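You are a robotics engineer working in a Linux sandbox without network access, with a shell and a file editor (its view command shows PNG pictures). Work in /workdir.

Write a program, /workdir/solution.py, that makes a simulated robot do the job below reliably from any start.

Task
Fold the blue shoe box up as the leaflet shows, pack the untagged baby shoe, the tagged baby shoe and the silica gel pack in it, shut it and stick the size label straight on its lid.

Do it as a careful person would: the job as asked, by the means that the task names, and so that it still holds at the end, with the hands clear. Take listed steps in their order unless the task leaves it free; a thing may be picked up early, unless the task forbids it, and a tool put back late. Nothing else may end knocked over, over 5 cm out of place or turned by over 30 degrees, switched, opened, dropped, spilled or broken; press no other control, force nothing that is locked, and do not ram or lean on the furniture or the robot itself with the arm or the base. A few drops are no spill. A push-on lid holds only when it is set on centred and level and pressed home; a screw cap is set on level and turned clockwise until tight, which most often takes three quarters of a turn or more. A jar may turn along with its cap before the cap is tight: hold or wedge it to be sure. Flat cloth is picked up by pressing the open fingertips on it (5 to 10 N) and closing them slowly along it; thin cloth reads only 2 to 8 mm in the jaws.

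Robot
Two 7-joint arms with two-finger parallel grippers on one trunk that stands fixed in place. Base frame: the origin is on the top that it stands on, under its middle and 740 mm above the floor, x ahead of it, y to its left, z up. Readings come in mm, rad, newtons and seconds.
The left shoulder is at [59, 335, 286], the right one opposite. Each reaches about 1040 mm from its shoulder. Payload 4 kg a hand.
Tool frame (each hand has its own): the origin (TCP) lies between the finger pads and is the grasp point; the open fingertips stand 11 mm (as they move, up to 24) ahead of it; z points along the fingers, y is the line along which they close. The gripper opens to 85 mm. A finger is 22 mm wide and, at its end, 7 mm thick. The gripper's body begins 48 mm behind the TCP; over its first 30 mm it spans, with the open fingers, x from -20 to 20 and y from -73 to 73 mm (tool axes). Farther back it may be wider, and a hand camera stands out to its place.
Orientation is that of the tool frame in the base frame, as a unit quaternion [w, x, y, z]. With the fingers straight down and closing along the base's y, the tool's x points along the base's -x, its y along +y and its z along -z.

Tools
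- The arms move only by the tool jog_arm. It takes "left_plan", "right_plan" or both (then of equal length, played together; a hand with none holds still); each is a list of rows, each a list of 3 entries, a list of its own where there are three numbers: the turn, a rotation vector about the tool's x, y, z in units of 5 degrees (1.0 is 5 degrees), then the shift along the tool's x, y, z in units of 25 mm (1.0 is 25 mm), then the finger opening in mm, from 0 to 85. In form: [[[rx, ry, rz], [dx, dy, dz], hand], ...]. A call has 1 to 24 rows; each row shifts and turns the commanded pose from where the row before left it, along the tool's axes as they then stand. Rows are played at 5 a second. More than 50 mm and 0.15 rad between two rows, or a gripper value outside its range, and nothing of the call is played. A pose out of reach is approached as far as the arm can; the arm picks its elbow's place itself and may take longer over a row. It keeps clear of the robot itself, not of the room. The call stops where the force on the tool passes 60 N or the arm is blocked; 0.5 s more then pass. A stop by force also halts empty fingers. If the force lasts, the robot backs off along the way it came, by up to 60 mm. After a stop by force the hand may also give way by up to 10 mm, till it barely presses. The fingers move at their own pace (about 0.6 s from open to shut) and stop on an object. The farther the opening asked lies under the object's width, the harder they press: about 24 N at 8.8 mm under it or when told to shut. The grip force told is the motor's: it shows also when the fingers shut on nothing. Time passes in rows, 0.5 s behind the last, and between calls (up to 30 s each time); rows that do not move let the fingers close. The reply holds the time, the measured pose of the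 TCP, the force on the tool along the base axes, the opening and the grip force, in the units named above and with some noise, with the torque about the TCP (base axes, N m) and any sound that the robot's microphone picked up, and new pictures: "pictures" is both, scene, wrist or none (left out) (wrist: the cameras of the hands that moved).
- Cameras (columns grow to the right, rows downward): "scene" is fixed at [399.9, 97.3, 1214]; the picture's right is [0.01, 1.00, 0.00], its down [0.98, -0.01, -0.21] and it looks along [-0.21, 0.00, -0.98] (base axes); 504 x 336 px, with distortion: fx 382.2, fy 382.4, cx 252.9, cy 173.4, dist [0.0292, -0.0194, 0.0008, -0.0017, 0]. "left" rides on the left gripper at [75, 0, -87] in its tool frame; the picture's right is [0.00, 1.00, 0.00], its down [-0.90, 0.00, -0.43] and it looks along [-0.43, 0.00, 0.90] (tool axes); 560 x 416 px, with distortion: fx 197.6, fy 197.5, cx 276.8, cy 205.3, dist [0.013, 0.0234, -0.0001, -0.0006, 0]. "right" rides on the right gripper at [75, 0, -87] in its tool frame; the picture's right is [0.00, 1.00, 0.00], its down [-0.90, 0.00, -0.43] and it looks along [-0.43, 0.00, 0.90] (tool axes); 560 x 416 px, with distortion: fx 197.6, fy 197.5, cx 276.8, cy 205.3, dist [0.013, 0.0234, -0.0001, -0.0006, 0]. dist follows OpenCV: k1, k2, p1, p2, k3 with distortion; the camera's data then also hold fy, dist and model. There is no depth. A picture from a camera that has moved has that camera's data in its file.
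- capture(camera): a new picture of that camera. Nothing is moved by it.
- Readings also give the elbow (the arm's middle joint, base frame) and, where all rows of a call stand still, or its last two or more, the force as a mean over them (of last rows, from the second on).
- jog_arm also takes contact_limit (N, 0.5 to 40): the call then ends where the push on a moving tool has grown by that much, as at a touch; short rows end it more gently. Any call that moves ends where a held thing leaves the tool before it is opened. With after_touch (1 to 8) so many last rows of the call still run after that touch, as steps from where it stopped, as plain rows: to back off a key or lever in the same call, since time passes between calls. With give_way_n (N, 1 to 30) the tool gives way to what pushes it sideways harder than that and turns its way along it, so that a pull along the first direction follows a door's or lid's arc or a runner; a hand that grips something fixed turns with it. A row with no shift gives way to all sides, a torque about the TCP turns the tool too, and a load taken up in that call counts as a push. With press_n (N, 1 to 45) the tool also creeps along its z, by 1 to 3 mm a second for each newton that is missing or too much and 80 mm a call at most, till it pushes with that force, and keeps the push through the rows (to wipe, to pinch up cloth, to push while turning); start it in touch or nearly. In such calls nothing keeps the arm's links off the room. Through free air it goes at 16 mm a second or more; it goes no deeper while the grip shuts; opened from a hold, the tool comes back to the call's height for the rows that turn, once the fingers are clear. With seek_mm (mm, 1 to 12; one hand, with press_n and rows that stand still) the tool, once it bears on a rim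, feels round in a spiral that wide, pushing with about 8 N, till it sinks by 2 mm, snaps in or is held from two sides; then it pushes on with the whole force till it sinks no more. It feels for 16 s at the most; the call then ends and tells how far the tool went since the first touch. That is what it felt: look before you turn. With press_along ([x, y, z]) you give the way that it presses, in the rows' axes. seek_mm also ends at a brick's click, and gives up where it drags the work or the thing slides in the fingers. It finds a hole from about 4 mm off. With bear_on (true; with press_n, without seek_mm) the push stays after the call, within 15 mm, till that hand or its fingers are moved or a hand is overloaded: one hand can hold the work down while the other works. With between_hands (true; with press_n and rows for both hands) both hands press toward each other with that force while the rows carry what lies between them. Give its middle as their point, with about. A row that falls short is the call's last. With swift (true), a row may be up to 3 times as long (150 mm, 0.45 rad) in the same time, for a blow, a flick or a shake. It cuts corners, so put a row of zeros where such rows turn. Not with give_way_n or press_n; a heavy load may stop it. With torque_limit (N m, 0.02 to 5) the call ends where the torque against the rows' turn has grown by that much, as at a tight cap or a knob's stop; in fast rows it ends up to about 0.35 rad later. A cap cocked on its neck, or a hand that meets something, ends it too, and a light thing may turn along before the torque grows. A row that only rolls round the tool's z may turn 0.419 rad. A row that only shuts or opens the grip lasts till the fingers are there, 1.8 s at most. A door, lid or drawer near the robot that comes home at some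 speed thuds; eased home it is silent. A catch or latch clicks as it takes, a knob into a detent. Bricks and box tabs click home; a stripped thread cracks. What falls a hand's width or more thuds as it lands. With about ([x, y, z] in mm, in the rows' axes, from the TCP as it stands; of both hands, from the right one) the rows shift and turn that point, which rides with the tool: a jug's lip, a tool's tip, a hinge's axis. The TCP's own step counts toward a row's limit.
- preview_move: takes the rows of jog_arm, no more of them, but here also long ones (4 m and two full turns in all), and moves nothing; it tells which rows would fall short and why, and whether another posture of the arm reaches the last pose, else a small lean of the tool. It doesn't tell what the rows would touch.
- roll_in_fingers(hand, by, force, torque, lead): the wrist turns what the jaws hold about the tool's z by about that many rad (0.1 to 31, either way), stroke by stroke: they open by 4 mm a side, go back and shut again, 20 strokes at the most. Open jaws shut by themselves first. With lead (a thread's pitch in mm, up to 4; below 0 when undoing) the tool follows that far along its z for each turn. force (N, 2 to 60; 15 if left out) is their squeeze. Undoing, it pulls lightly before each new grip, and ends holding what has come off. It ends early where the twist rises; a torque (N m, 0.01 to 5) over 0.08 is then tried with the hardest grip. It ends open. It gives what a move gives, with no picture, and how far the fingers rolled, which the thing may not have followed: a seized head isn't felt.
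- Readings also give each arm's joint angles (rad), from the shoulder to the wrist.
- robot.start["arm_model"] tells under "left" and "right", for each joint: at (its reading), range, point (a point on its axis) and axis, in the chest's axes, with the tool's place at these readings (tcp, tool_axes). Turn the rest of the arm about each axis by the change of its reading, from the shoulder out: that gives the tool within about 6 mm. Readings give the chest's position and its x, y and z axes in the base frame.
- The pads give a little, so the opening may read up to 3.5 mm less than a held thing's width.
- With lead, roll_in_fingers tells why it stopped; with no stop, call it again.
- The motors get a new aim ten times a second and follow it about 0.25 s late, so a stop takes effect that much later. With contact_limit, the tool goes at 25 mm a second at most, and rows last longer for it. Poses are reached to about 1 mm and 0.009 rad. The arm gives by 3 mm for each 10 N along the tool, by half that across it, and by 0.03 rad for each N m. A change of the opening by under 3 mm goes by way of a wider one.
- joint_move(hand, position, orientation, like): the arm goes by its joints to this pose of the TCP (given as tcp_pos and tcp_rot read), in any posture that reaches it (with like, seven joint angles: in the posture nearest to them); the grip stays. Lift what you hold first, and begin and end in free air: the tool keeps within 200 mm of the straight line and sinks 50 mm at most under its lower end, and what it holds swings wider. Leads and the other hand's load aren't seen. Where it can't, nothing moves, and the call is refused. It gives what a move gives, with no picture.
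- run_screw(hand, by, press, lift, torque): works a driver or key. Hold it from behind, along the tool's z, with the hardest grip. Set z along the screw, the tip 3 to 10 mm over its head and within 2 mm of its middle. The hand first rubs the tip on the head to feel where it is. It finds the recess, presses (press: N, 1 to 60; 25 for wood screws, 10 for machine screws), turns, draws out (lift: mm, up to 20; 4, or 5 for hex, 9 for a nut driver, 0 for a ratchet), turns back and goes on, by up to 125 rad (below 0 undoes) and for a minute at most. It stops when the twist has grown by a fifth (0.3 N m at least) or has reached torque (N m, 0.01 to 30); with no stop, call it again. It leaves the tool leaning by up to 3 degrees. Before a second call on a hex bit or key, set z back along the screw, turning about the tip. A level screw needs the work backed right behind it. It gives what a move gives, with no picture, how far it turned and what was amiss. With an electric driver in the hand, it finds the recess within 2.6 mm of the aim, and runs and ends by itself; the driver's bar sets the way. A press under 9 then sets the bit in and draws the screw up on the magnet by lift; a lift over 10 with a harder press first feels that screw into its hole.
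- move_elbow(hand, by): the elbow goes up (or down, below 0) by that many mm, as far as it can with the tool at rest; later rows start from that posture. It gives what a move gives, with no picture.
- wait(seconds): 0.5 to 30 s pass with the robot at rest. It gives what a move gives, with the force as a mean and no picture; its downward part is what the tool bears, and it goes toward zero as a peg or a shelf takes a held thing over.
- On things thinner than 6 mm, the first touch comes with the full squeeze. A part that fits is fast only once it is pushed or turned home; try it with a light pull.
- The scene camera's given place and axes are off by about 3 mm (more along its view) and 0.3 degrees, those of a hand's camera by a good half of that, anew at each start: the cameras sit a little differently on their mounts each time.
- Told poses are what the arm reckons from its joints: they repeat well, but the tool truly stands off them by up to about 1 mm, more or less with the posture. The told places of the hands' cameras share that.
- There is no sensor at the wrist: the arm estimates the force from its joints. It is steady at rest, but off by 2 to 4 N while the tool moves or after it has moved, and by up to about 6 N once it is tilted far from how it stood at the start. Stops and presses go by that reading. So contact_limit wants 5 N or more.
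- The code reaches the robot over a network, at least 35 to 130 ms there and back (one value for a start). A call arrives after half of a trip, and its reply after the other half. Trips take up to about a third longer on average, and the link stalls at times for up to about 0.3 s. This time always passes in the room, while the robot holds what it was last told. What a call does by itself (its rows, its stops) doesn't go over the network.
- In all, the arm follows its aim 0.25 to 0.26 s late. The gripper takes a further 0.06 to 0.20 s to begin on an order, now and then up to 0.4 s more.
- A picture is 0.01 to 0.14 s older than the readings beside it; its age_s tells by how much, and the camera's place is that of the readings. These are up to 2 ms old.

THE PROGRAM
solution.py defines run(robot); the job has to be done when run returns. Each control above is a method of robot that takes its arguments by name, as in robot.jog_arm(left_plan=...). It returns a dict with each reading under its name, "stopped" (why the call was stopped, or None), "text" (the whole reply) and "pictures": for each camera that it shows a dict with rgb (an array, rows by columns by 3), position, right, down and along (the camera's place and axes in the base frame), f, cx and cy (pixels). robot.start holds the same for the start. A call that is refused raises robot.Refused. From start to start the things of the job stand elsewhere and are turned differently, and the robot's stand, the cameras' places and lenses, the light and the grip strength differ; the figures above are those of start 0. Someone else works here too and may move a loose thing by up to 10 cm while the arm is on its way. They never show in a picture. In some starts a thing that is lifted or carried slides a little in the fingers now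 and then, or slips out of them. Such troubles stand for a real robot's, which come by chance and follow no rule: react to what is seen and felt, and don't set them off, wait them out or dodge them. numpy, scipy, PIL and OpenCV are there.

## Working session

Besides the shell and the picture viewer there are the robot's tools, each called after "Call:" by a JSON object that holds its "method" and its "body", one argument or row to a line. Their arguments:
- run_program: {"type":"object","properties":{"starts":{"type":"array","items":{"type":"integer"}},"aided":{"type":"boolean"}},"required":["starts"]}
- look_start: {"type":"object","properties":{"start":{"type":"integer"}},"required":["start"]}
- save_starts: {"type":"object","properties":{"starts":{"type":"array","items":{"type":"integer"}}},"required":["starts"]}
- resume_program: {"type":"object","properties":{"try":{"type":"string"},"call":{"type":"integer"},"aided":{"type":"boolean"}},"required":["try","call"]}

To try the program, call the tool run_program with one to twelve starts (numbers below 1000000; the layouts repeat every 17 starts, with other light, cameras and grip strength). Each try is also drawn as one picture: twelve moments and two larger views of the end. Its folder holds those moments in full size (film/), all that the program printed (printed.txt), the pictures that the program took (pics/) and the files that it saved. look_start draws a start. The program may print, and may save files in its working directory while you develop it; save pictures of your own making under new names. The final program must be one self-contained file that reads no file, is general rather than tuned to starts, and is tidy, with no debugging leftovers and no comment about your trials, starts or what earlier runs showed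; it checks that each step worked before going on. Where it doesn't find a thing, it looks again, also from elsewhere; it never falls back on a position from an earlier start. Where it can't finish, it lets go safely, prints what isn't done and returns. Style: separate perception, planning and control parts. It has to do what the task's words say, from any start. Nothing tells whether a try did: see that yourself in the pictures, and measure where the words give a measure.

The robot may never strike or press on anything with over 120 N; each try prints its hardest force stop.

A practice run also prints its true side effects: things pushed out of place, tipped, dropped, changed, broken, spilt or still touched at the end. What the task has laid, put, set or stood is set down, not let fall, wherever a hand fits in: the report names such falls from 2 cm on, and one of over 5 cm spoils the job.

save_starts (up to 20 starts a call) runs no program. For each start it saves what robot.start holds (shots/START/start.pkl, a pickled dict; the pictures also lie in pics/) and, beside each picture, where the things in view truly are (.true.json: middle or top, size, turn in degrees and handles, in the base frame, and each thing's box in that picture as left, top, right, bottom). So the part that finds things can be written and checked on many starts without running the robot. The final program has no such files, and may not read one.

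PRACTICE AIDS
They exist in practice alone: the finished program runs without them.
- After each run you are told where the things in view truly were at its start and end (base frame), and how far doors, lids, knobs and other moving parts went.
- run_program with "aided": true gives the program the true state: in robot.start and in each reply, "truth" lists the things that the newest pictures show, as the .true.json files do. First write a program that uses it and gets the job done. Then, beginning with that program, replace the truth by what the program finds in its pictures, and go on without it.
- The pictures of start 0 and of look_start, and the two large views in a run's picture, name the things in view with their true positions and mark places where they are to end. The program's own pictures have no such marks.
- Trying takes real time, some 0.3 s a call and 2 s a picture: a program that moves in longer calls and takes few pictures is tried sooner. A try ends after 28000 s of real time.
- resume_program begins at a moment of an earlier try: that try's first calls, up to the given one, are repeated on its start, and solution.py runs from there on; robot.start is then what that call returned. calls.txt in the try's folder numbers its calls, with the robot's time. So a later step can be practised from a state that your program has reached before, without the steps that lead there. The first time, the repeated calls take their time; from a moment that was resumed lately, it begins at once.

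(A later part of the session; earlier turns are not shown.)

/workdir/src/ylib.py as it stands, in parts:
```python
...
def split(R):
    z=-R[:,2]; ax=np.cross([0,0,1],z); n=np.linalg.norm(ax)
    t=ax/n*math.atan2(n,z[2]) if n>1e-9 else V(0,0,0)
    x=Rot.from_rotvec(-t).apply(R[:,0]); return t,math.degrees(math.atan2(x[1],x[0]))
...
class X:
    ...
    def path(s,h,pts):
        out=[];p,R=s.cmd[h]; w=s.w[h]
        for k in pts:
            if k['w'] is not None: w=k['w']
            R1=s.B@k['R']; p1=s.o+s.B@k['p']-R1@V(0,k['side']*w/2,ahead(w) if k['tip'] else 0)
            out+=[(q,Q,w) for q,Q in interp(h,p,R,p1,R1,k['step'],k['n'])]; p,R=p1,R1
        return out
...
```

Call:
{"method": "run_program", "body": {
  "starts": [144,170,171,172,173,175,178,179,182,183,184,186]
}}

```text
start 144: the program ran to its end; ended at 680 s after 331 calls; force stops 0; side effects: none; picture: runs/074_start144/film.png
truly, at the start (base frame, mm): blue shoe box middle [246.0, 145.0, 2.0], turned 99.0 degrees; untagged baby shoe middle [296.0, -234.0, 31.0], turned -168.0 degrees; blue shoe box inside top [243.0, 144.0, 3.0], turned 99.0 degrees; tagged baby shoe middle [36.0, -191.0, 31.0], turned 136.0 degrees; silica gel pack middle [160.0, -324.0, 13.0], turned -161.0 degrees; size label middle [335.0, 554.0, 75.0], turned 126.0 degrees; blue shoe box right front ear middle [326.0, 295.0, 2.0], turned to -0.0 degrees (shut 90.0, open 0.0); shoe strap middle [298.0, -241.0, 46.0], turned to -0.0 degrees (shut 0.0, open 110.0); blue shoe box front wall middle [349.0, 162.0, 2.0], turned to 0.0 degrees (shut 90.0, open 0.0); label feeder middle [305.0, 532.0, 38.0], turned 126.0 degrees; blue shoe box right outer wall middle [222.0, 289.0, 2.0],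 turned to -0.0 degrees (shut 90.0, open 0.0); blue shoe box right wall top middle [216.0, 329.0, 2.0], turned to 0.0 degrees (shut 90.0, open 0.0); blue shoe box left inner wall middle [284.0, -80.0, 2.0], turned to 0.0 degrees (shut 90.0, open 0.0); blue shoe box right inner wall middle [209.0, 369.0, 2.0], turned to 0.0 degrees (shut 90.0, open 0.0); blue shoe box left front ear middle [370.0, 28.0, 2.0], turned to -0.0 degrees (shut 90.0, open 0.0); blue shoe box left wall top middle [277.0, -40.0, 2.0], turned to 0.0 degrees (shut 90.0, open 0.0)
truly, at the end (base frame, mm): size label middle [304.0, 141.0, 76.0], turned 81.0 degrees; label feeder middle [305.0, 533.0, 38.0], turned 126.0 degrees
truly, parts that move: blue shoe box right front ear turns from 90 (shut) to 0 (open) degrees: -0 at the start, -24.3 to 96.8 on the way, 89.6 at the end; shoe strap turns from 0 (shut) to 110 (open) degrees: -0 at the start, -0 to -0 on the way, -0 at the end; blue shoe box front wall turns from 90 (shut) to 0 (open) degrees: 0 at the start, 0 to 145.4 on the way, 89.1 at the end; blue shoe box right outer wall turns from 90 (shut) to 0 (open) degrees: -0 at the start, -0 to 90.3 on the way, 89.7 at the end; blue shoe box right wall top turns from 90 (shut) to 0 (open) degrees: 0 at the start, -1.2 to 92.2 on the way, 84.3 at the end; blue shoe box left inner wall turns from 90 (shut) to 0 (open) degrees: 0 at the start, 0 to 130.6 on the way, 95.4 at the end; blue shoe box right inner wall turns from 90 (shut) to 0 (open) degrees: 0 at the start, 0 to 130.6 on the way, 96 at the end; blue shoe box left front ear turns from 90 (shut) to 0 (open) degrees: -0 at the start, -45.9 to 95.3 on the way, 89.6 at the end
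The box is folded, packed, shut and labelled.

start 170: the program ran to its end; ended at 749 s after 358 calls; force stops 0; side effects: none; picture: runs/074_start170/film.png
truly, at the start (base frame, mm): blue shoe box middle [227.0, 219.0, 2.0], turned 84.0 degrees; untagged baby shoe middle [237.0, -277.0, 31.0], turned -35.0 degrees; blue shoe box inside top [223.0, 219.0, 3.0], turned 84.0 degrees; tagged baby shoe middle [231.0, -121.0, 31.0], turned 86.0 degrees; silica gel pack middle [94.0, -75.0, 13.0], turned 128.0 degrees; size label middle [260.0, 594.0, 75.0], turned 76.0 degrees; blue shoe box left front ear middle [316.0, 75.0, 2.0], turned to -0.0 degrees (shut 90.0, open 0.0); shoe strap middle [224.0, -121.0, 46.0], turned to -0.0 degrees (shut 0.0, open 110.0); baby shoe tag middle [204.0, -120.0, 52.0], turned to -0.0 degrees (shut -10.0, open 30.0); blue shoe box left wall top middle [209.0, 33.0, 2.0], turned to 0.0 degrees (shut 90.0, open 0.0); blue shoe box left inner wall middle [205.0, -7.0, 2.0], turned to 0.0 degrees (shut 90.0, open 0.0); blue shoe box left outer wall middle [213.0, 74.0, 2.0], turned to -0.0 degrees (shut 90.0, open 0.0); blue shoe box front wall middle [330.0, 209.0, 2.0], turned to 0.0 degrees (shut 90.0, open 0.0); blue shoe box right front ear middle [342.0, 343.0, 2.0], turned to -0.0 degrees (shut 90.0, open 0.0); blue shoe box right inner wall middle [249.0, 445.0, 2.0], turned to 0.0 degrees (shut 90.0, open 0.0); label feeder middle [224.0, 603.0, 38.0], turned 76.0 degrees
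truly, at the end (base frame, mm): blue shoe box middle [302.0, 126.0, 2.0], turned 80.0 degrees; size label middle [310.0, 145.0, 75.0], turned 81.0 degrees; label feeder middle [227.0, 602.0, 38.0], turned 76.0 degrees
truly, parts that move: blue shoe box left front ear turns from 90 (shut) to 0 (open) degrees: -0 at the start, -45.9 to 94.7 on the way, 89.6 at the end; shoe strap turns from 0 (shut) to 110 (open) degrees: -0 at the start, -0 to -0 on the way, -0 at the end; baby shoe tag turns from -10 (shut) to 30 (open) degrees: -0 at the start, -10 to -0 on the way, -10 at the end; blue shoe box left wall top turns from 90 (shut) to 0 (open) degrees: 0 at the start, 0 to 86.6 on the way, 82.3 at the end; blue shoe box left inner wall turns from 90 (shut) to 0 (open) degrees: 0 at the start, 0 to 130.4 on the way, 97.3 at the end; blue shoe box left outer wall turns from 90 (shut) to 0 (open) degrees: -0 at the start, -2.2 to 90.4 on the way, 89.7 at the end; blue shoe box front wall turns from 90 (shut) to 0 (open) degrees: 0 at the start, 0 to 147.1 on the way, 89.5 at the end; blue shoe box right front ear turns from 90 (shut) to 0 (open) degrees: -0 at the start, -27.9 to 96.4 on the way, 89.6 at the end
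The box is folded, packed, shut and labelled.

start 171: the program ran to its end; ended at 780 s after 377 calls; force stops 0; side effects: none; picture: runs/074_start171/film.png
truly, at the start (base frame, mm): blue shoe box middle [480.0, -92.0, 2.0], turned 144.0 degrees; untagged baby shoe middle [803.0, -417.0, 31.0], turned -26.0 degrees; blue shoe box inside top [478.0, -95.0, 3.0], turned 144.0 degrees; tagged baby shoe middle [653.0, -372.0, 31.0], turned 136.0 degrees; silica gel pack middle [444.0, -440.0, 13.0], turned -110.0 degrees; size label middle [184.0, -48.0, 75.0], turned 110.0 degrees; leaflet middle [233.0, -605.0, 133.0], turned 145.0 degrees; baby shoe tag middle [635.0, -391.0, 52.0], turned to 0.0 degrees (shut -10.0, open 30.0); blue shoe box left lid wing middle [459.0, -333.0, 2.0], turned to 0.0 degrees (shut 90.0, open 0.0); shoe strap middle [648.0, -376.0, 46.0], turned to -0.0 degrees (shut 0.0, open 110.0); blue shoe box front wall middle [542.0, -8.0, 2.0], turned to 0.0 degrees (shut 90.0, open 0.0); blue shoe box tuck flap middle [300.0, -338.0, 2.0], turned to -0.0 degrees (shut 90.0, open 0.0); blue shoe box right front ear middle [432.0, 71.0, 2.0], turned to -0.0 degrees (shut 90.0, open 0.0); blue shoe box left front ear middle [650.0, -89.0, 2.0], turned to -0.0 degrees (shut 90.0, open 0.0); blue shoe box lid middle [358.0, -259.0, 2.0], turned to -0.0 degrees (shut 90.0, open 0.0); blue shoe box left back ear middle [529.0, -255.0, 2.0], turned to 0.0 degrees (shut 90.0, open 0.0)
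truly, at the end (base frame, mm): size label middle [289.0, 166.0, 76.0], turned 83.0 degrees; leaflet middle [233.0, -605.0, 133.0], turned 145.0 degrees; masking tape middle [410.0, -863.0, 13.0], turned 135.0 degrees; blue shoe box right wall top middle [296.0, 251.0, 77.0], turned to 80.0 degrees (shut 90.0, open 0.0)
truly, parts that move: baby shoe tag turns from -10 (shut) to 30 (open) degrees: 0 at the start, 0 to 0 on the way, 0 at the end; blue shoe box left lid wing turns from 90 (shut) to 0 (open) degrees: 0 at the start, -0.3 to 92.8 on the way, 89.1 at the end; shoe strap turns from 0 (shut) to 110 (open) degrees: -0 at the start, -0 to -0 on the way, -0 at the end; blue shoe box front wall turns from 90 (shut) to 0 (open) degrees: 0 at the start, 0 to 144.8 on the way, 88.9 at the end; blue shoe box tuck flap turns from 90 (shut) to 0 (open) degrees: -0 at the start, -0 to 99.2 on the way, 83.6 at the end; blue shoe box right front ear turns from 90 (shut) to 0 (open) degrees: -0 at the start, -45.4 to 95.8 on the way, 89.6 at the end; blue shoe box left front ear turns from 90 (shut) to 0 (open) degrees: -0 at the start, -22.7 to 96.9 on the way, 89.6 at the end; blue shoe box lid turns from 90 (shut) to 0 (open) degrees: -0 at the start, -0.1 to 95.6 on the way, 95.6 at the end
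The box is folded, packed, shut and labelled.

start 172: the program ran to its end; ended at 683 s after 324 calls; force stops 0; side effects: none; picture: runs/074_start172/film.png
truly, at the start (base frame, mm): blue shoe box middle [267.0, -253.0, 2.0], turned 76.0 degrees; untagged baby shoe middle [228.0, -683.0, 31.0], turned -142.0 degrees; blue shoe box inside top [263.0, -252.0, 3.0], turned 76.0 degrees; tagged baby shoe middle [235.0, -560.0, 31.0], turned 87.0 degrees; silica gel pack middle [16.0, -487.0, 13.0], turned -23.0 degrees; size label middle [212.0, 137.0, 75.0], turned 127.0 degrees; shoe strap middle [232.0, -689.0, 46.0], turned to -0.0 degrees (shut 0.0, open 110.0); blue shoe box right front ear middle [400.0, -148.0, 2.0], turned to -0.0 degrees (shut 90.0, open 0.0); baby shoe tag middle [208.0, -559.0, 52.0], turned to -0.0 degrees (shut -10.0, open 30.0); shoe strap middle [228.0, -559.0, 46.0], turned to -0.0 degrees (shut 0.0, open 110.0); blue shoe box right inner wall middle [323.0, -33.0, 2.0], turned to 0.0 degrees (shut 90.0, open 0.0); blue shoe box right wall top middle [313.0, -72.0, 2.0], turned to 0.0 degrees (shut 90.0, open 0.0); blue shoe box right outer wall middle [303.0, -112.0, 2.0], turned to -0.0 degrees (shut 90.0, open 0.0); blue shoe box front wall middle [368.0, -279.0, 2.0], turned to 0.0 degrees (shut 90.0, open 0.0); masking tape middle [-270.0, -750.0, 13.0], turned 90.0 degrees; blue shoe box left inner wall middle [211.0, -473.0, 2.0], turned to 0.0 degrees (shut 90.0, open 0.0)
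truly, at the end (base frame, mm): blue shoe box middle [296.0, -124.0, 2.0], turned 100.0 degrees; size label middle [296.0, -101.0, 76.0], turned 100.0 degrees
truly, parts that move: shoe strap turns from 0 (shut) to 110 (open) degrees: -0 at the start, -0 to -0 on the way, -0 at the end; blue shoe box right front ear turns from 90 (shut) to 0 (open) degrees: -0 at the start, -45.6 to 96.7 on the way, 89.6 at the end; baby shoe tag turns from -10 (shut) to 30 (open) degrees: -0 at the start, -0 to -0 on the way, 0 at the end; shoe strap turns from 0 (shut) to 110 (open) degrees: -0 at the start, -0 to -0 on the way, -0 at the end; blue shoe box right inner wall turns from 90 (shut) to 0 (open) degrees: 0 at the start, 0 to 128.9 on the way, 95.7 at the end; blue shoe box right wall top turns from 90 (shut) to 0 (open) degrees: 0 at the start, -1.4 to 88.5 on the way, 83.9 at the end; blue shoe box right outer wall turns from 90 (shut) to 0 (open) degrees: -0 at the start, -1.4 to 90.4 on the way, 89.7 at the end; blue shoe box front wall turns from 90 (shut) to 0 (open) degrees: 0 at the start, 0 to 146.2 on the way, 89.1 at the end
The box is folded, packed, shut and labelled.

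start 173: the program ran to its end; ended at 745 s after 356 calls; force stops 0; side effects: none; picture: runs/074_start173/film.png
truly, at the start (base frame, mm): blue shoe box middle [314.0, -191.0, 2.0], turned 107.0 degrees; untagged baby shoe middle [249.0, -605.0, 31.0], turned 30.0 degrees; blue shoe box inside top [310.0, -193.0, 3.0], turned 107.0 degrees; tagged baby shoe middle [0.0, -446.0, 31.0], turned -98.0 degrees; silica gel pack middle [86.0, -591.0, 13.0], turned -9.0 degrees; size label middle [185.0, 157.0, 75.0], turned 53.0 degrees; blue shoe box right front ear middle [373.0, -32.0, 2.0], turned to -0.0 degrees (shut 90.0, open 0.0); blue shoe box right outer wall middle [271.0, -52.0, 2.0], turned to -0.0 degrees (shut 90.0, open 0.0); blue shoe box right wall top middle [259.0, -13.0, 2.0], turned to 0.0 degrees (shut 90.0, open 0.0); blue shoe box right inner wall middle [248.0, 26.0, 2.0], turned to 0.0 degrees (shut 90.0, open 0.0); blue shoe box front wall middle [413.0, -161.0, 2.0], turned to 0.0 degrees (shut 90.0, open 0.0); shoe strap middle [245.0, -599.0, 46.0], turned to -0.0 degrees (shut 0.0, open 110.0); blue shoe box right back ear middle [176.0, -92.0, 2.0], turned to 0.0 degrees (shut 90.0, open 0.0); blue shoe box back wall middle [215.0, -222.0, 2.0], turned to -0.0 degrees (shut 90.0, open 0.0); blue shoe box left inner wall middle [381.0, -409.0, 2.0], turned to 0.0 degrees (shut 90.0, open 0.0); label feeder middle [156.0, 179.0, 38.0], turned 53.0 degrees
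truly, at the end (base frame, mm): blue shoe box middle [302.0, -124.0, 2.0], turned 100.0 degrees; size label middle [301.0, -102.0, 76.0], turned 100.0 degrees
truly, parts that move: blue shoe box right front ear turns from 90 (shut) to 0 (open) degrees: -0 at the start, -45.8 to 96.4 on the way, 89.6 at the end; blue shoe box right outer wall turns from 90 (shut) to 0 (open) degrees: -0 at the start, -0.7 to 90.4 on the way, 89.7 at the end; blue shoe box right wall top turns from 90 (shut) to 0 (open) degrees: 0 at the start, 0 to 87.7 on the way, 84.7 at the end; blue shoe box right inner wall turns from 90 (shut) to 0 (open) degrees: 0 at the start, -0.1 to 129.3 on the way, 95.2 at the end; blue shoe box front wall turns from 90 (shut) to 0 (open) degrees: 0 at the start, 0 to 145.5 on the way, 89.2 at the end; shoe strap turns from 0 (shut) to 110 (open) degrees: -0 at the start, -0 to -0 on the way, -0 at the end; blue shoe box right back ear turns from 90 (shut) to 0 (open) degrees: 0 at the start, 0 to 90.7 on the way, 89.6 at the end; blue shoe box back wall turns from 90 (shut) to 0 (open) degrees: -0 at the start, -0 to 87 on the way, 86.4 at the end
The box is folded, packed, shut and labelled.

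start 175: the program ran to its end; ended at 754 s after 354 calls; force stops 0; side effects: none; picture: runs/074_start175/film.png
truly, at the start (base frame, mm): blue shoe box middle [312.0, 265.0, 2.0], turned 101.0 degrees; untagged baby shoe middle [97.0, -198.0, 31.0], turned 58.0 degrees; blue shoe box inside top [309.0, 264.0, 3.0], turned 101.0 degrees; tagged baby shoe middle [204.0, -29.0, 31.0], turned 141.0 degrees; silica gel pack middle [101.0, -33.0, 13.0], turned -21.0 degrees; size label middle [108.0, 531.0, 75.0], turned 83.0 degrees; blue shoe box left inner wall middle [355.0, 41.0, 2.0], turned to 0.0 degrees (shut 90.0, open 0.0); blue shoe box left wall top middle [347.0, 81.0, 2.0], turned to 0.0 degrees (shut 90.0, open 0.0); blue shoe box left outer wall middle [340.0, 121.0, 2.0], turned to -0.0 degrees (shut 90.0, open 0.0); shoe strap middle [200.0, -35.0, 46.0], turned to -0.0 degrees (shut 0.0, open 110.0); baby shoe tag middle [188.0, -50.0, 52.0], turned to 0.0 degrees (shut -10.0, open 30.0); blue shoe box left front ear middle [438.0, 151.0, 2.0], turned to -0.0 degrees (shut 90.0, open 0.0); blue shoe box left back ear middle [237.0, 113.0, 2.0], turned to 0.0 degrees (shut 90.0, open 0.0); blue shoe box right front ear middle [388.0, 416.0, 2.0], turned to -0.0 degrees (shut 90.0, open 0.0); blue shoe box left lid wing middle [132.0, 103.0, 2.0], turned to 0.0 degrees (shut 90.0, open 0.0); blue shoe box front wall middle [414.0, 284.0, 2.0], turned to 0.0 degrees (shut 90.0, open 0.0)
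truly, at the end (base frame, mm): blue shoe box middle [298.0, 122.0, 2.0], turned 80.0 degrees; size label middle [305.0, 141.0, 75.0], turned 80.0 degrees; label feeder middle [75.0, 536.0, 38.0], turned 83.0 degrees
truly, parts that move: blue shoe box left inner wall turns from 90 (shut) to 0 (open) degrees: 0 at the start, 0 to 127 on the way, 96.2 at the end; blue shoe box left wall top turns from 90 (shut) to 0 (open) degrees: 0 at the start, -1.2 to 89.2 on the way, 83.8 at the end; blue shoe box left outer wall turns from 90 (shut) to 0 (open) degrees: -0 at the start, -0.7 to 90.4 on the way, 89.7 at the end; shoe strap turns from 0 (shut) to 110 (open) degrees: -0 at the start, -0 to -0 on the way, -0 at the end; baby shoe tag turns from -10 (shut) to 30 (open) degrees: 0 at the start, 0 to 0 on the way, 0 at the end; blue shoe box left front ear turns from 90 (shut) to 0 (open) degrees: -0 at the start, -45.7 to 96.5 on the way, 89.6 at the end; blue shoe box left back ear turns from 90 (shut) to 0 (open) degrees: 0 at the start, 0 to 90 on the way, 89.6 at the end; blue shoe box right front ear turns from 90 (shut) to 0 (open) degrees: -0 at the start, -25.5 to 96 on the way, 89.6 at the end
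The box is folded, packed, shut and labelled.

start 178: the program ran to its end; ended at 719 s after 352 calls; force stops 0; side effects: none; picture: runs/074_start178/film.png
truly, at the start (base frame, mm): blue shoe box middle [246.0, 145.0, 2.0], turned 99.0 degrees; untagged baby shoe middle [296.0, -234.0, 31.0], turned -168.0 degrees; blue shoe box inside top [243.0, 144.0, 3.0], turned 99.0 degrees; tagged baby shoe middle [36.0, -191.0, 31.0], turned 136.0 degrees; silica gel pack middle [160.0, -324.0, 13.0], turned -161.0 degrees; size label middle [335.0, 554.0, 75.0], turned 126.0 degrees; blue shoe box right front ear middle [326.0, 295.0, 2.0], turned to -0.0 degrees (shut 90.0, open 0.0); blue shoe box front wall middle [349.0, 162.0, 2.0], turned to 0.0 degrees (shut 90.0, open 0.0); shoe strap middle [298.0, -241.0, 46.0], turned to -0.0 degrees (shut 0.0, open 110.0); blue shoe box left inner wall middle [284.0, -80.0, 2.0], turned to 0.0 degrees (shut 90.0, open 0.0); blue shoe box left front ear middle [370.0, 28.0, 2.0], turned to -0.0 degrees (shut 90.0, open 0.0); blue shoe box left wall top middle [277.0, -40.0, 2.0], turned to 0.0 degrees (shut 90.0, open 0.0); blue shoe box right outer wall middle [222.0, 289.0, 2.0], turned to -0.0 degrees (shut 90.0, open 0.0); blue shoe box right wall top middle [216.0, 329.0, 2.0], turned to 0.0 degrees (shut 90.0, open 0.0); blue shoe box left outer wall middle [271.0, 1.0, 2.0], turned to -0.0 degrees (shut 90.0, open 0.0); blue shoe box right inner wall middle [209.0, 369.0, 2.0], turned to 0.0 degrees (shut 90.0, open 0.0)
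truly, at the end (base frame, mm): size label middle [308.0, 146.0, 75.0], turned 81.0 degrees; label feeder middle [306.0, 534.0, 38.0], turned 127.0 degrees
truly, parts that move: blue shoe box right front ear turns from 90 (shut) to 0 (open) degrees: -0 at the start, -25.1 to 96.5 on the way, 89.6 at the end; blue shoe box front wall turns from 90 (shut) to 0 (open) degrees: 0 at the start, 0 to 145.7 on the way, 88.9 at the end; shoe strap turns from 0 (shut) to 110 (open) degrees: -0 at the start, -0 to -0 on the way, -0 at the end; blue shoe box left inner wall turns from 90 (shut) to 0 (open) degrees: 0 at the start, 0 to 126.4 on the way, 96 at the end; blue shoe box left front ear turns from 90 (shut) to 0 (open) degrees: -0 at the start, -45.6 to 95.1 on the way, 89.6 at the end; blue shoe box left wall top turns from 90 (shut) to 0 (open) degrees: 0 at the start, -1.4 to 89 on the way, 84 at the end; blue shoe box right outer wall turns from 90 (shut) to 0 (open) degrees: -0 at the start, -0 to 90.4 on the way, 89.7 at the end; blue shoe box right wall top turns from 90 (shut) to 0 (open) degrees: 0 at the start, -1.2 to 92.1 on the way, 83.3 at the end
The box is folded, packed, shut and labelled.

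start 179: the program ran to its end; ended at 710 s after 344 calls; force stops 0; side effects: none; picture: runs/074_start179/film.png
truly, at the start (base frame, mm): blue shoe box middle [326.0, -256.0, 2.0], turned 93.0 degrees; untagged baby shoe middle [289.0, -712.0, 31.0], turned -173.0 degrees; blue shoe box inside top [322.0, -256.0, 3.0], turned 93.0 degrees; tagged baby shoe middle [156.0, -555.0, 31.0], turned -108.0 degrees; silica gel pack middle [8.0, -506.0, 13.0], turned 41.0 degrees; size label middle [186.0, 102.0, 75.0], turned 57.0 degrees; blue shoe box right wall top middle [315.0, -69.0, 2.0], turned to 0.0 degrees (shut 90.0, open 0.0); blue shoe box right inner wall middle [313.0, -29.0, 2.0], turned to 0.0 degrees (shut 90.0, open 0.0); blue shoe box right front ear middle [421.0, -115.0, 2.0], turned to -0.0 degrees (shut 90.0, open 0.0); blue shoe box right outer wall middle [318.0, -110.0, 2.0], turned to -0.0 degrees (shut 90.0, open 0.0); shoe strap middle [290.0, -719.0, 46.0], turned to -0.0 degrees (shut 0.0, open 110.0); baby shoe tag middle [181.0, -563.0, 52.0], turned to 0.0 degrees (shut -10.0, open 30.0); shoe strap middle [163.0, -557.0, 46.0], turned to -0.0 degrees (shut 0.0, open 110.0); blue shoe box right back ear middle [216.0, -127.0, 2.0], turned to 0.0 degrees (shut 90.0, open 0.0); blue shoe box front wall middle [430.0, -250.0, 2.0], turned to 0.0 degrees (shut 90.0, open 0.0); label feeder middle [155.0, 122.0, 38.0], turned 57.0 degrees
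truly, at the end (base frame, mm): blue shoe box middle [300.0, -124.0, 2.0], turned 100.0 degrees; size label middle [299.0, -102.0, 75.0], turned 101.0 degrees
truly, parts that move: blue shoe box right wall top turns from 90 (shut) to 0 (open) degrees: 0 at the start, 0 to 88 on the way, 83.8 at the end; blue shoe box right inner wall turns from 90 (shut) to 0 (open) degrees: 0 at the start, 0 to 129 on the way, 95.8 at the end; blue shoe box right front ear turns from 90 (shut) to 0 (open) degrees: -0 at the start, -45.9 to 99.4 on the way, 89.6 at the end; blue shoe box right outer wall turns from 90 (shut) to 0 (open) degrees: -0 at the start, -1.3 to 90.4 on the way, 89.7 at the end; shoe strap turns from 0 (shut) to 110 (open) degrees: -0 at the start, -0 to -0 on the way, -0 at the end; baby shoe tag turns from -10 (shut) to 30 (open) degrees: 0 at the start, 0 to 0 on the way, 0 at the end; shoe strap turns from 0 (shut) to 110 (open) degrees: -0 at the start, -0 to -0 on the way, -0 at the end; blue shoe box right back ear turns from 90 (shut) to 0 (open) degrees: 0 at the start, 0 to 90 on the way, 89.6 at the end
The box is folded, packed, shut and labelled.

start 182: the program ran to its end; ended at 744 s after 356 calls; force stops 0; side effects: none; picture: runs/074_start182/film.png
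truly, at the start (base frame, mm): blue shoe box middle [308.0, 91.0, 2.0], turned 86.0 degrees; untagged baby shoe middle [233.0, -392.0, 31.0], turned -144.0 degrees; blue shoe box inside top [304.0, 91.0, 3.0], turned 86.0 degrees; tagged baby shoe middle [299.0, -250.0, 31.0], turned 113.0 degrees; silica gel pack middle [119.0, -112.0, 13.0], turned 140.0 degrees; size label middle [302.0, 424.0, 75.0], turned 99.0 degrees; blue shoe box front wall middle [412.0, 83.0, 2.0], turned to 0.0 degrees (shut 90.0, open 0.0); blue shoe box right front ear middle [421.0, 218.0, 2.0], turned to -0.0 degrees (shut 90.0, open 0.0); shoe strap middle [293.0, -253.0, 46.0], turned to -0.0 degrees (shut 0.0, open 110.0); blue shoe box right outer wall middle [320.0, 237.0, 2.0], turned to 0.0 degrees (shut 90.0, open 0.0); blue shoe box right wall top middle [323.0, 277.0, 2.0], turned to -0.0 degrees (shut 90.0, open 0.0); blue shoe box left front ear middle [400.0, -52.0, 2.0], turned to 0.0 degrees (shut 90.0, open 0.0); blue shoe box right inner wall middle [326.0, 317.0, 2.0], turned to -0.0 degrees (shut 90.0, open 0.0); blue shoe box left outer wall middle [297.0, -55.0, 2.0], turned to 0.0 degrees (shut 90.0, open 0.0); blue shoe box back wall middle [205.0, 99.0, 2.0], turned to -0.0 degrees (shut 90.0, open 0.0); blue shoe box right back ear middle [217.0, 234.0, 2.0], turned to 0.0 degrees (shut 90.0, open 0.0)
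truly, at the end (base frame, mm): size label middle [302.0, 141.0, 75.0], turned 81.0 degrees; label feeder middle [268.0, 419.0, 38.0], turned 98.0 degrees
truly, parts that move: blue shoe box front wall turns from 90 (shut) to 0 (open) degrees: 0 at the start, 0 to 146.3 on the way, 89.2 at the end; blue shoe box right front ear turns from 90 (shut) to 0 (open) degrees: -0 at the start, -26.7 to 98.6 on the way, 89.6 at the end; shoe strap turns from 0 (shut) to 110 (open) degrees: -0 at the start, -0 to -0 on the way, -0 at the end; blue shoe box right outer wall turns from 90 (shut) to 0 (open) degrees: 0 at the start, 0 to 90.4 on the way, 89.7 at the end; blue shoe box right wall top turns from 90 (shut) to 0 (open) degrees: -0 at the start, -0.9 to 90.9 on the way, 83.2 at the end; blue shoe box left front ear turns from 90 (shut) to 0 (open) degrees: 0 at the start, -46 to 95.3 on the way, 89.6 at the end; blue shoe box right inner wall turns from 90 (shut) to 0 (open) degrees: -0 at the start, -0 to 129 on the way, 97.1 at the end; blue shoe box left outer wall turns from 90 (shut) to 0 (open) degrees: 0 at the start, -0.7 to 90.4 on the way, 89.7 at the end
The box is folded, packed, shut and labelled.

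start 183: the program ran to its end; ended at 681 s after 340 calls; force stops 0; side effects: none; picture: runs/074_start183/film.png
truly, at the start (base frame, mm): blue shoe box middle [293.0, -202.0, 2.0], turned 106.0 degrees; untagged baby shoe middle [151.0, -710.0, 31.0], turned -5.0 degrees; blue shoe box inside top [289.0, -203.0, 3.0], turned 106.0 degrees; tagged baby shoe middle [346.0, -654.0, 31.0], turned -1.0 degrees; silica gel pack middle [161.0, -519.0, 13.0], turned 80.0 degrees; size label middle [193.0, 122.0, 75.0], turned 87.0 degrees; shoe strap middle [151.0, -703.0, 46.0], turned to -0.0 degrees (shut 0.0, open 110.0); shoe strap middle [346.0, -647.0, 46.0], turned to -0.0 degrees (shut 0.0, open 110.0); blue shoe box right front ear middle [354.0, -44.0, 2.0], turned to -0.0 degrees (shut 90.0, open 0.0); baby shoe tag middle [346.0, -628.0, 52.0], turned to 0.0 degrees (shut -10.0, open 30.0); blue shoe box front wall middle [393.0, -173.0, 2.0], turned to 0.0 degrees (shut 90.0, open 0.0); blue shoe box right outer wall middle [252.0, -62.0, 2.0], turned to -0.0 degrees (shut 90.0, open 0.0); blue shoe box left front ear middle [429.0, -304.0, 2.0], turned to -0.0 degrees (shut 90.0, open 0.0)
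truly, at the end (base frame, mm): blue shoe box middle [300.0, -116.0, 2.0], turned 101.0 degrees; size label middle [298.0, -93.0, 76.0], turned 101.0 degrees
truly, parts that move: shoe strap turns from 0 (shut) to 110 (open) degrees: -0 at the start, -0 to -0 on the way, -0 at the end; shoe strap turns from 0 (shut) to 110 (open) degrees: -0 at the start, -0 to -0 on the way, -0 at the end; blue shoe box right front ear turns from 90 (shut) to 0 (open) degrees: -0 at the start, -45.6 to 95.7 on the way, 89.6 at the end; baby shoe tag turns from -10 (shut) to 30 (open) degrees: 0 at the start, 0 to 0 on the way, -0 at the end; blue shoe box front wall turns from 90 (shut) to 0 (open) degrees: 0 at the start, 0 to 147.1 on the way, 89.6 at the end; blue shoe box right outer wall turns from 90 (shut) to 0 (open) degrees: -0 at the start, -0.5 to 90.4 on the way, 89.7 at the end; blue shoe box left front ear turns from 90 (shut) to 0 (open) degrees: -0 at the start, -27.9 to 95.1 on the way, 89.6 at the end; blue shoe box left outer wall turns from 90 (shut) to 0 (open) degrees: -0 at the start, -0 to 90.3 on the way, 89.7 at the end
The box is folded, packed, shut and labelled.

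start 184: the program ran to its end; ended at 948 s after 426 calls; force stops 0; side effects: none; picture: runs/074_start184/film.png
truly, at the start (base frame, mm): blue shoe box middle [238.0, 221.0, 2.0], turned -119.0 degrees; untagged baby shoe middle [86.0, 656.0, 31.0], turned 72.0 degrees; blue shoe box inside top [242.0, 219.0, 3.0], turned -119.0 degrees; tagged baby shoe middle [166.0, 528.0, 31.0], turned -116.0 degrees; silica gel pack middle [33.0, 569.0, 13.0], turned -177.0 degrees; size label middle [206.0, -90.0, 75.0], turned -126.0 degrees; leaflet middle [638.0, 436.0, 133.0], turned -77.0 degrees; blue shoe box lid middle [420.0, 122.0, 2.0], turned to -0.0 degrees (shut 90.0, open 0.0); blue shoe box tuck flap middle [506.0, 75.0, 2.0], turned to -0.0 degrees (shut 90.0, open 0.0); blue shoe box left inner wall middle [347.0, 420.0, 2.0], turned to 0.0 degrees (shut 90.0, open 0.0); blue shoe box right lid wing middle [360.0, 12.0, 2.0], turned to 0.0 degrees (shut 90.0, open 0.0); blue shoe box left wall top middle [328.0, 385.0, 2.0], turned to 0.0 degrees (shut 90.0, open 0.0); baby shoe tag middle [190.0, 517.0, 52.0], turned to 0.0 degrees (shut -10.0, open 30.0); blue shoe box back wall middle [330.0, 171.0, 2.0], turned to -0.0 degrees (shut 90.0, open 0.0); blue shoe box left lid wing middle [480.0, 232.0, 2.0], turned to 0.0 degrees (shut 90.0, open 0.0); shoe strap middle [172.0, 525.0, 46.0], turned to -0.0 degrees (shut 0.0, open 110.0)
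truly, at the end (base frame, mm): size label middle [289.0, 148.0, 75.0], turned 81.0 degrees; leaflet middle [638.0, 436.0, 133.0], turned -77.0 degrees; pink insole middle [355.0, -844.0, 20.0], turned -90.0 degrees; insole rest middle [355.0, -845.0, 9.0], turned -90.0 degrees; masking tape middle [670.0, 750.0, 13.0], turned -90.0 degrees
truly, parts that move: blue shoe box lid turns from 90 (shut) to 0 (open) degrees: -0 at the start, -0 to 96.4 on the way, 96.4 at the end; blue shoe box tuck flap turns from 90 (shut) to 0 (open) degrees: -0 at the start, -0 to 99.4 on the way, 82.8 at the end; blue shoe box left inner wall turns from 90 (shut) to 0 (open) degrees: 0 at the start, -0.1 to 129 on the way, 95.8 at the end; blue shoe box right lid wing turns from 90 (shut) to 0 (open) degrees: 0 at the start, 0 to 93.7 on the way, 88.3 at the end; blue shoe box left wall top turns from 90 (shut) to 0 (open) degrees: 0 at the start, -0.6 to 88.8 on the way, 84.2 at the end; baby shoe tag turns from -10 (shut) to 30 (open) degrees: 0 at the start, 0 to 0 on the way, 0 at the end; blue shoe box back wall turns from 90 (shut) to 0 (open) degrees: -0 at the start, -0 to 85.8 on the way, 85.6 at the end; blue shoe box left lid wing turns from 90 (shut) to 0 (open) degrees: 0 at the start, 0 to 91.9 on the way, 88.6 at the end
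The box is folded, packed, shut and labelled.

start 186: the program ran to its end; ended at 740 s after 347 calls; force stops 0; side effects: none; picture: runs/074_start186/film.png
truly, at the start (base frame, mm): blue shoe box middle [276.0, 90.0, 2.0], turned 88.0 degrees; untagged baby shoe middle [356.0, -306.0, 31.0], turned -113.0 degrees; blue shoe box inside top [272.0, 90.0, 3.0], turned 88.0 degrees; tagged baby shoe middle [11.0, -168.0, 31.0], turned 103.0 degrees; silica gel pack middle [157.0, -242.0, 13.0], turned 171.0 degrees; size label middle [326.0, 458.0, 75.0], turned 124.0 degrees; shoe strap middle [363.0, -309.0, 46.0], turned to -0.0 degrees (shut 0.0, open 110.0); blue shoe box right front ear middle [382.0, 223.0, 2.0], turned to -0.0 degrees (shut 90.0, open 0.0); blue shoe box left front ear middle [375.0, -48.0, 2.0], turned to -0.0 degrees (shut 90.0, open 0.0); blue shoe box left inner wall middle [270.0, -137.0, 2.0], turned to 0.0 degrees (shut 90.0, open 0.0); blue shoe box left wall top middle [271.0, -97.0, 2.0], turned to 0.0 degrees (shut 90.0, open 0.0); blue shoe box right wall top middle [281.0, 277.0, 2.0], turned to 0.0 degrees (shut 90.0, open 0.0); blue shoe box right outer wall middle [280.0, 236.0, 2.0], turned to -0.0 degrees (shut 90.0, open 0.0); blue shoe box front wall middle [380.0, 87.0, 2.0], turned to 0.0 degrees (shut 90.0, open 0.0); blue shoe box left outer wall middle [272.0, -56.0, 2.0], turned to -0.0 degrees (shut 90.0, open 0.0); blue shoe box right inner wall middle [282.0, 317.0, 2.0], turned to 0.0 degrees (shut 90.0, open 0.0)
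truly, at the end (base frame, mm): size label middle [303.0, 145.0, 76.0], turned 81.0 degrees; label feeder middle [297.0, 438.0, 38.0], turned 124.0 degrees
truly, parts that move: shoe strap turns from 0 (shut) to 110 (open) degrees: -0 at the start, -0 to -0 on the way, -0 at the end; blue shoe box right front ear turns from 90 (shut) to 0 (open) degrees: -0 at the start, -27 to 96.6 on the way, 89.6 at the end; blue shoe box left front ear turns from 90 (shut) to 0 (open) degrees: -0 at the start, -46 to 92.3 on the way, 89.6 at the end; blue shoe box left inner wall turns from 90 (shut) to 0 (open) degrees: 0 at the start, 0 to 128.2 on the way, 93.7 at the end; blue shoe box left wall top turns from 90 (shut) to 0 (open) degrees: 0 at the start, 0 to 89 on the way, 86.2 at the end; blue shoe box right wall top turns from 90 (shut) to 0 (open) degrees: 0 at the start, -1 to 91.4 on the way, 83.9 at the end; blue shoe box right outer wall turns from 90 (shut) to 0 (open) degrees: -0 at the start, -0 to 90.3 on the way, 89.7 at the end; blue shoe box front wall turns from 90 (shut) to 0 (open) degrees: 0 at the start, 0 to 146.3 on the way, 89.2 at the end
The box is folded, packed, shut and labelled.
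```

```bash
cd /workdir; python /tmp/mont.py 074; cmp solution.py runs/074_start186/solution.py && echo same; for d in runs/074*; do echo -n "$(basename $d): "; ls $d/pics/*.png | xargs -n1 basename | awk -F_ '$1>195 && $1<300' | grep -c scene; done
```

```text
same
074_start144: 3
074_start170: 3
074_start171: 3
074_start172: 3
074_start173: 4
074_start175: 3
074_start178: 3
074_start179: 3
074_start182: 3
074_start183: 3
074_start184: 3
074_start186: 3
```

View /workdir/v/ends.png

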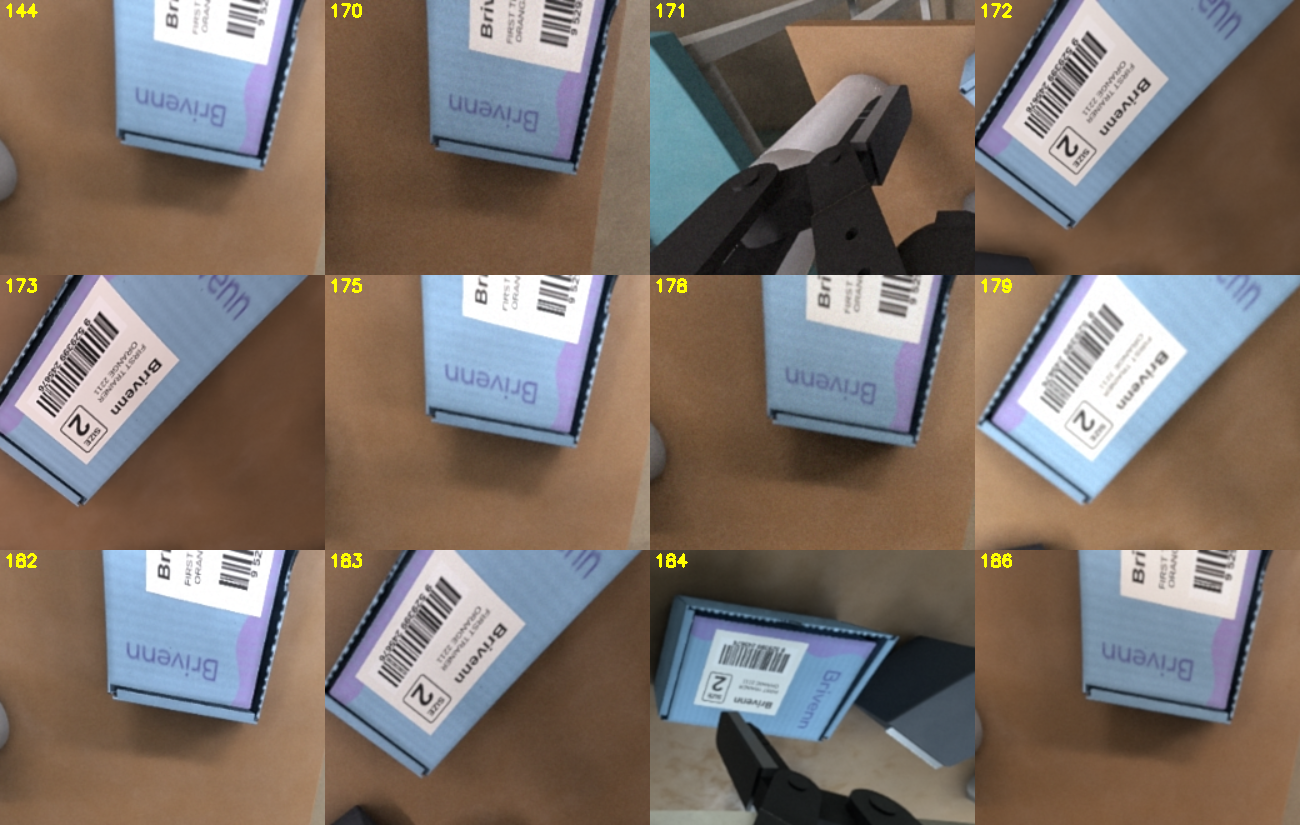

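View /workdir/v/ins.png

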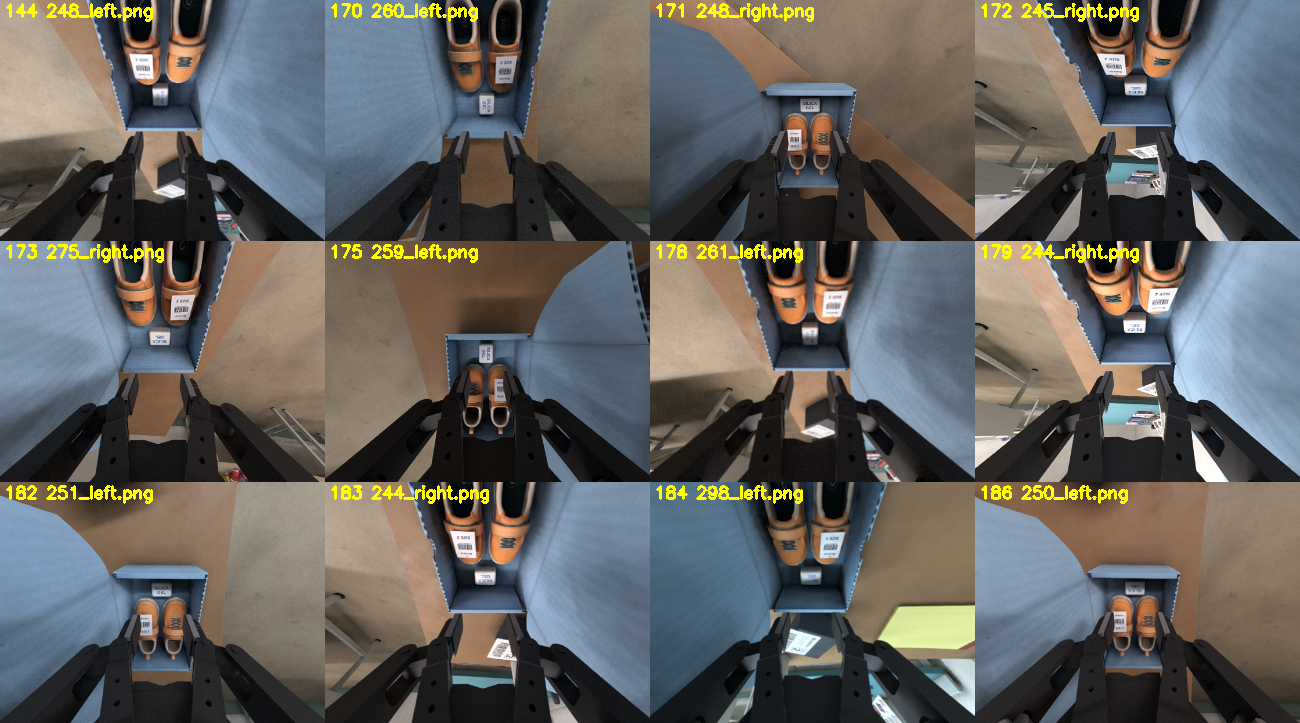

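```bash
cd /workdir; python - <<'E'
import glob,os,cv2,numpy as np
N=lambda p:int(os.path.basename(p).split('_')[0])
def tile(p):
    im=cv2.resize(cv2.imread(p),(224,166)); cv2.putText(im,p.split('start')[1][:3]+' '+os.path.basename(p)[:-4],(4,14),0,0.45,(0,255,255),1); return im
P=sorted(glob.glob('runs/074_start173/pics/*.png'),key=N); P=[p for p in P if 205<N(p)<=275][-22:]
Q=sorted(glob.glob('runs/074_start171/pics/*.png'),key=N)[-2:]
L=[tile(p) for p in P+Q]; L+=[np.zeros_like(L[0])]*(-len(L)%6)
cv2.imwrite('v/a.png',np.vstack([np.hstack(L[i:i+6]) for i in range(0,len(L),6)]))
for d in sorted(glob.glob('runs/074*')):
    P=sorted(glob.glob(d+'/pics/*.png'),key=N); s=''.join('S' if 'scene' in p else os.path.basename(p).split('_')[1][0] for p in P)
    print(d[-3:],s)
E
```

```text
144 SlrlrSlrSlrrrrllrlrlrlrlrlrlrlrlrlrlrlrlrlrlrlrlrlrlrlrlllSllllSllllSllrlrlrlrlrllrSrSlrlr
170 SlrlrSlrSlrlllllrlrlrlrlrlrlrlrlrlrlrlrlrlrlrlrlrlrlrlrlrlrlllSllllSllllSllrlrlrlrlrllrSrSlrlr
171 SlrlrSlrSlrrrrrrrlrlrlrlrlrlrlrlrlrlrlrlrlrlrlrlrlrlrlrlrrrrSrrrrSrrrrSrlrlrlrlrlrllrSrSlrlr
172 SlrlrSlrSlrrrrllrlrlrlrlrlrlrlrlrlrlrlrlrlrlrlrlrlrlrlrrrrSrrrrSrrrrSrlrlrlrlrlrllrSrSlrlr
173 SlrlrSlrSlrrrrllrlrlrlrlrlrlrlrlrlrlrlrlrlrlrlrlrlrlrlrlrrrrSrrrrrrlrSrrrrSrrrrSrlrlrlrlrlrllrSrSlrlr
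175 SlrlrSlrSlrrrrllllrlrlrlrlrlrlrlrlrlrlrlrlrlrlrlrlrlrlrlrlllSllllSllllSllrlrlrlrlrllrSrSlrlr
178 SlrlrSlrSlrrrrllrlrlrlrlrlrlrlrlrlrlrlrlrlrlrlrlrlrlrlrlrlllSllllSllllSllrlrlrlrlrllrSrSlrlr
179 SlrlrSlrSlrrrrllrlrlrlrlrlrlrlrlrlrlrlrlrlrlrlrlrlrlrlrrrrSrrrrSrrrrSrlrlrlrlrlrllrSrSlrlr
182 SlrlrSlrSlrrrrllllrlrlrlrlrlrlrlrlrlrlrlrlrlrlrlrlrlrlrlllSllllSllllSllrlrlrlrlrllrSrSlrlr
183 SlrlrSlrSlrrrrrlrlrlrlrlrlrlrlrlrlrlrlrlrlrlrlrlrlrlrlrlrrrrSrrrrSrrrrSrlrlrlrlrlrllrSrSlrlr
184 SlrlrSlrSlrlllrllllrlrlrlrlrlrlrlrlrlrlrlrlrlrlrlrlrlrlrlrlrlrlrlrlrlrlrlrlllSllllSllllSllrlrlrlrlrllrSrSlrlr
186 SlrlrSlrSlrrrrllrlrlrlrlrlrlrlrlrlrlrlrlrlrlrlrlrlrlrlrrrrSrlllSllllSllrlrlrlrlrllrSrSlrlr
```

View /workdir/v/a.png

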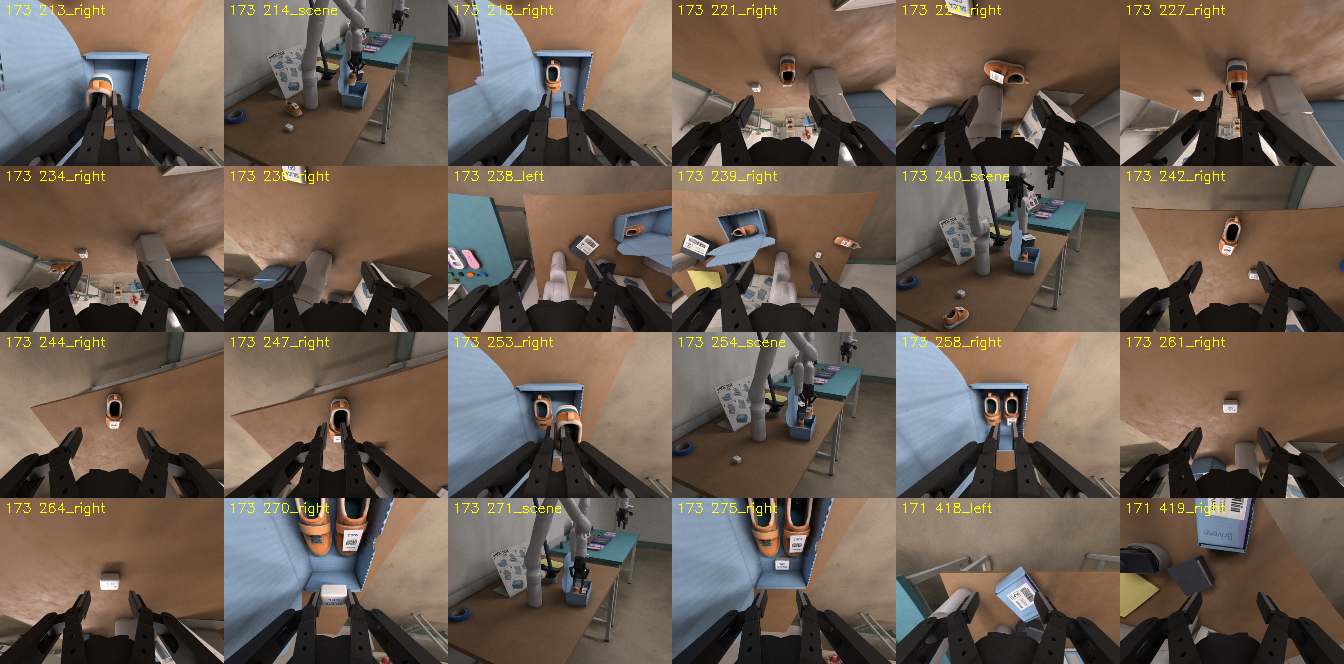

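```bash
cd /workdir; cmp solution.py sol_074.py && python -m py_compile solution.py && echo ok; grep -n -i "truth\|pickle\|[^_a-z]open(\|debug\|trial\|start [0-9]\|earlier run\|todo" solution.py; grep -c "print(" solution.py; wc -l solution.py
```

```text
ok
597:        parts, trial = unpack(state)
600:            ((view.project(corners[i][a] * (1 - share) + corners[i][b] * share, trial.get(view.camera)) - edge)
2
2835 solution.py
```

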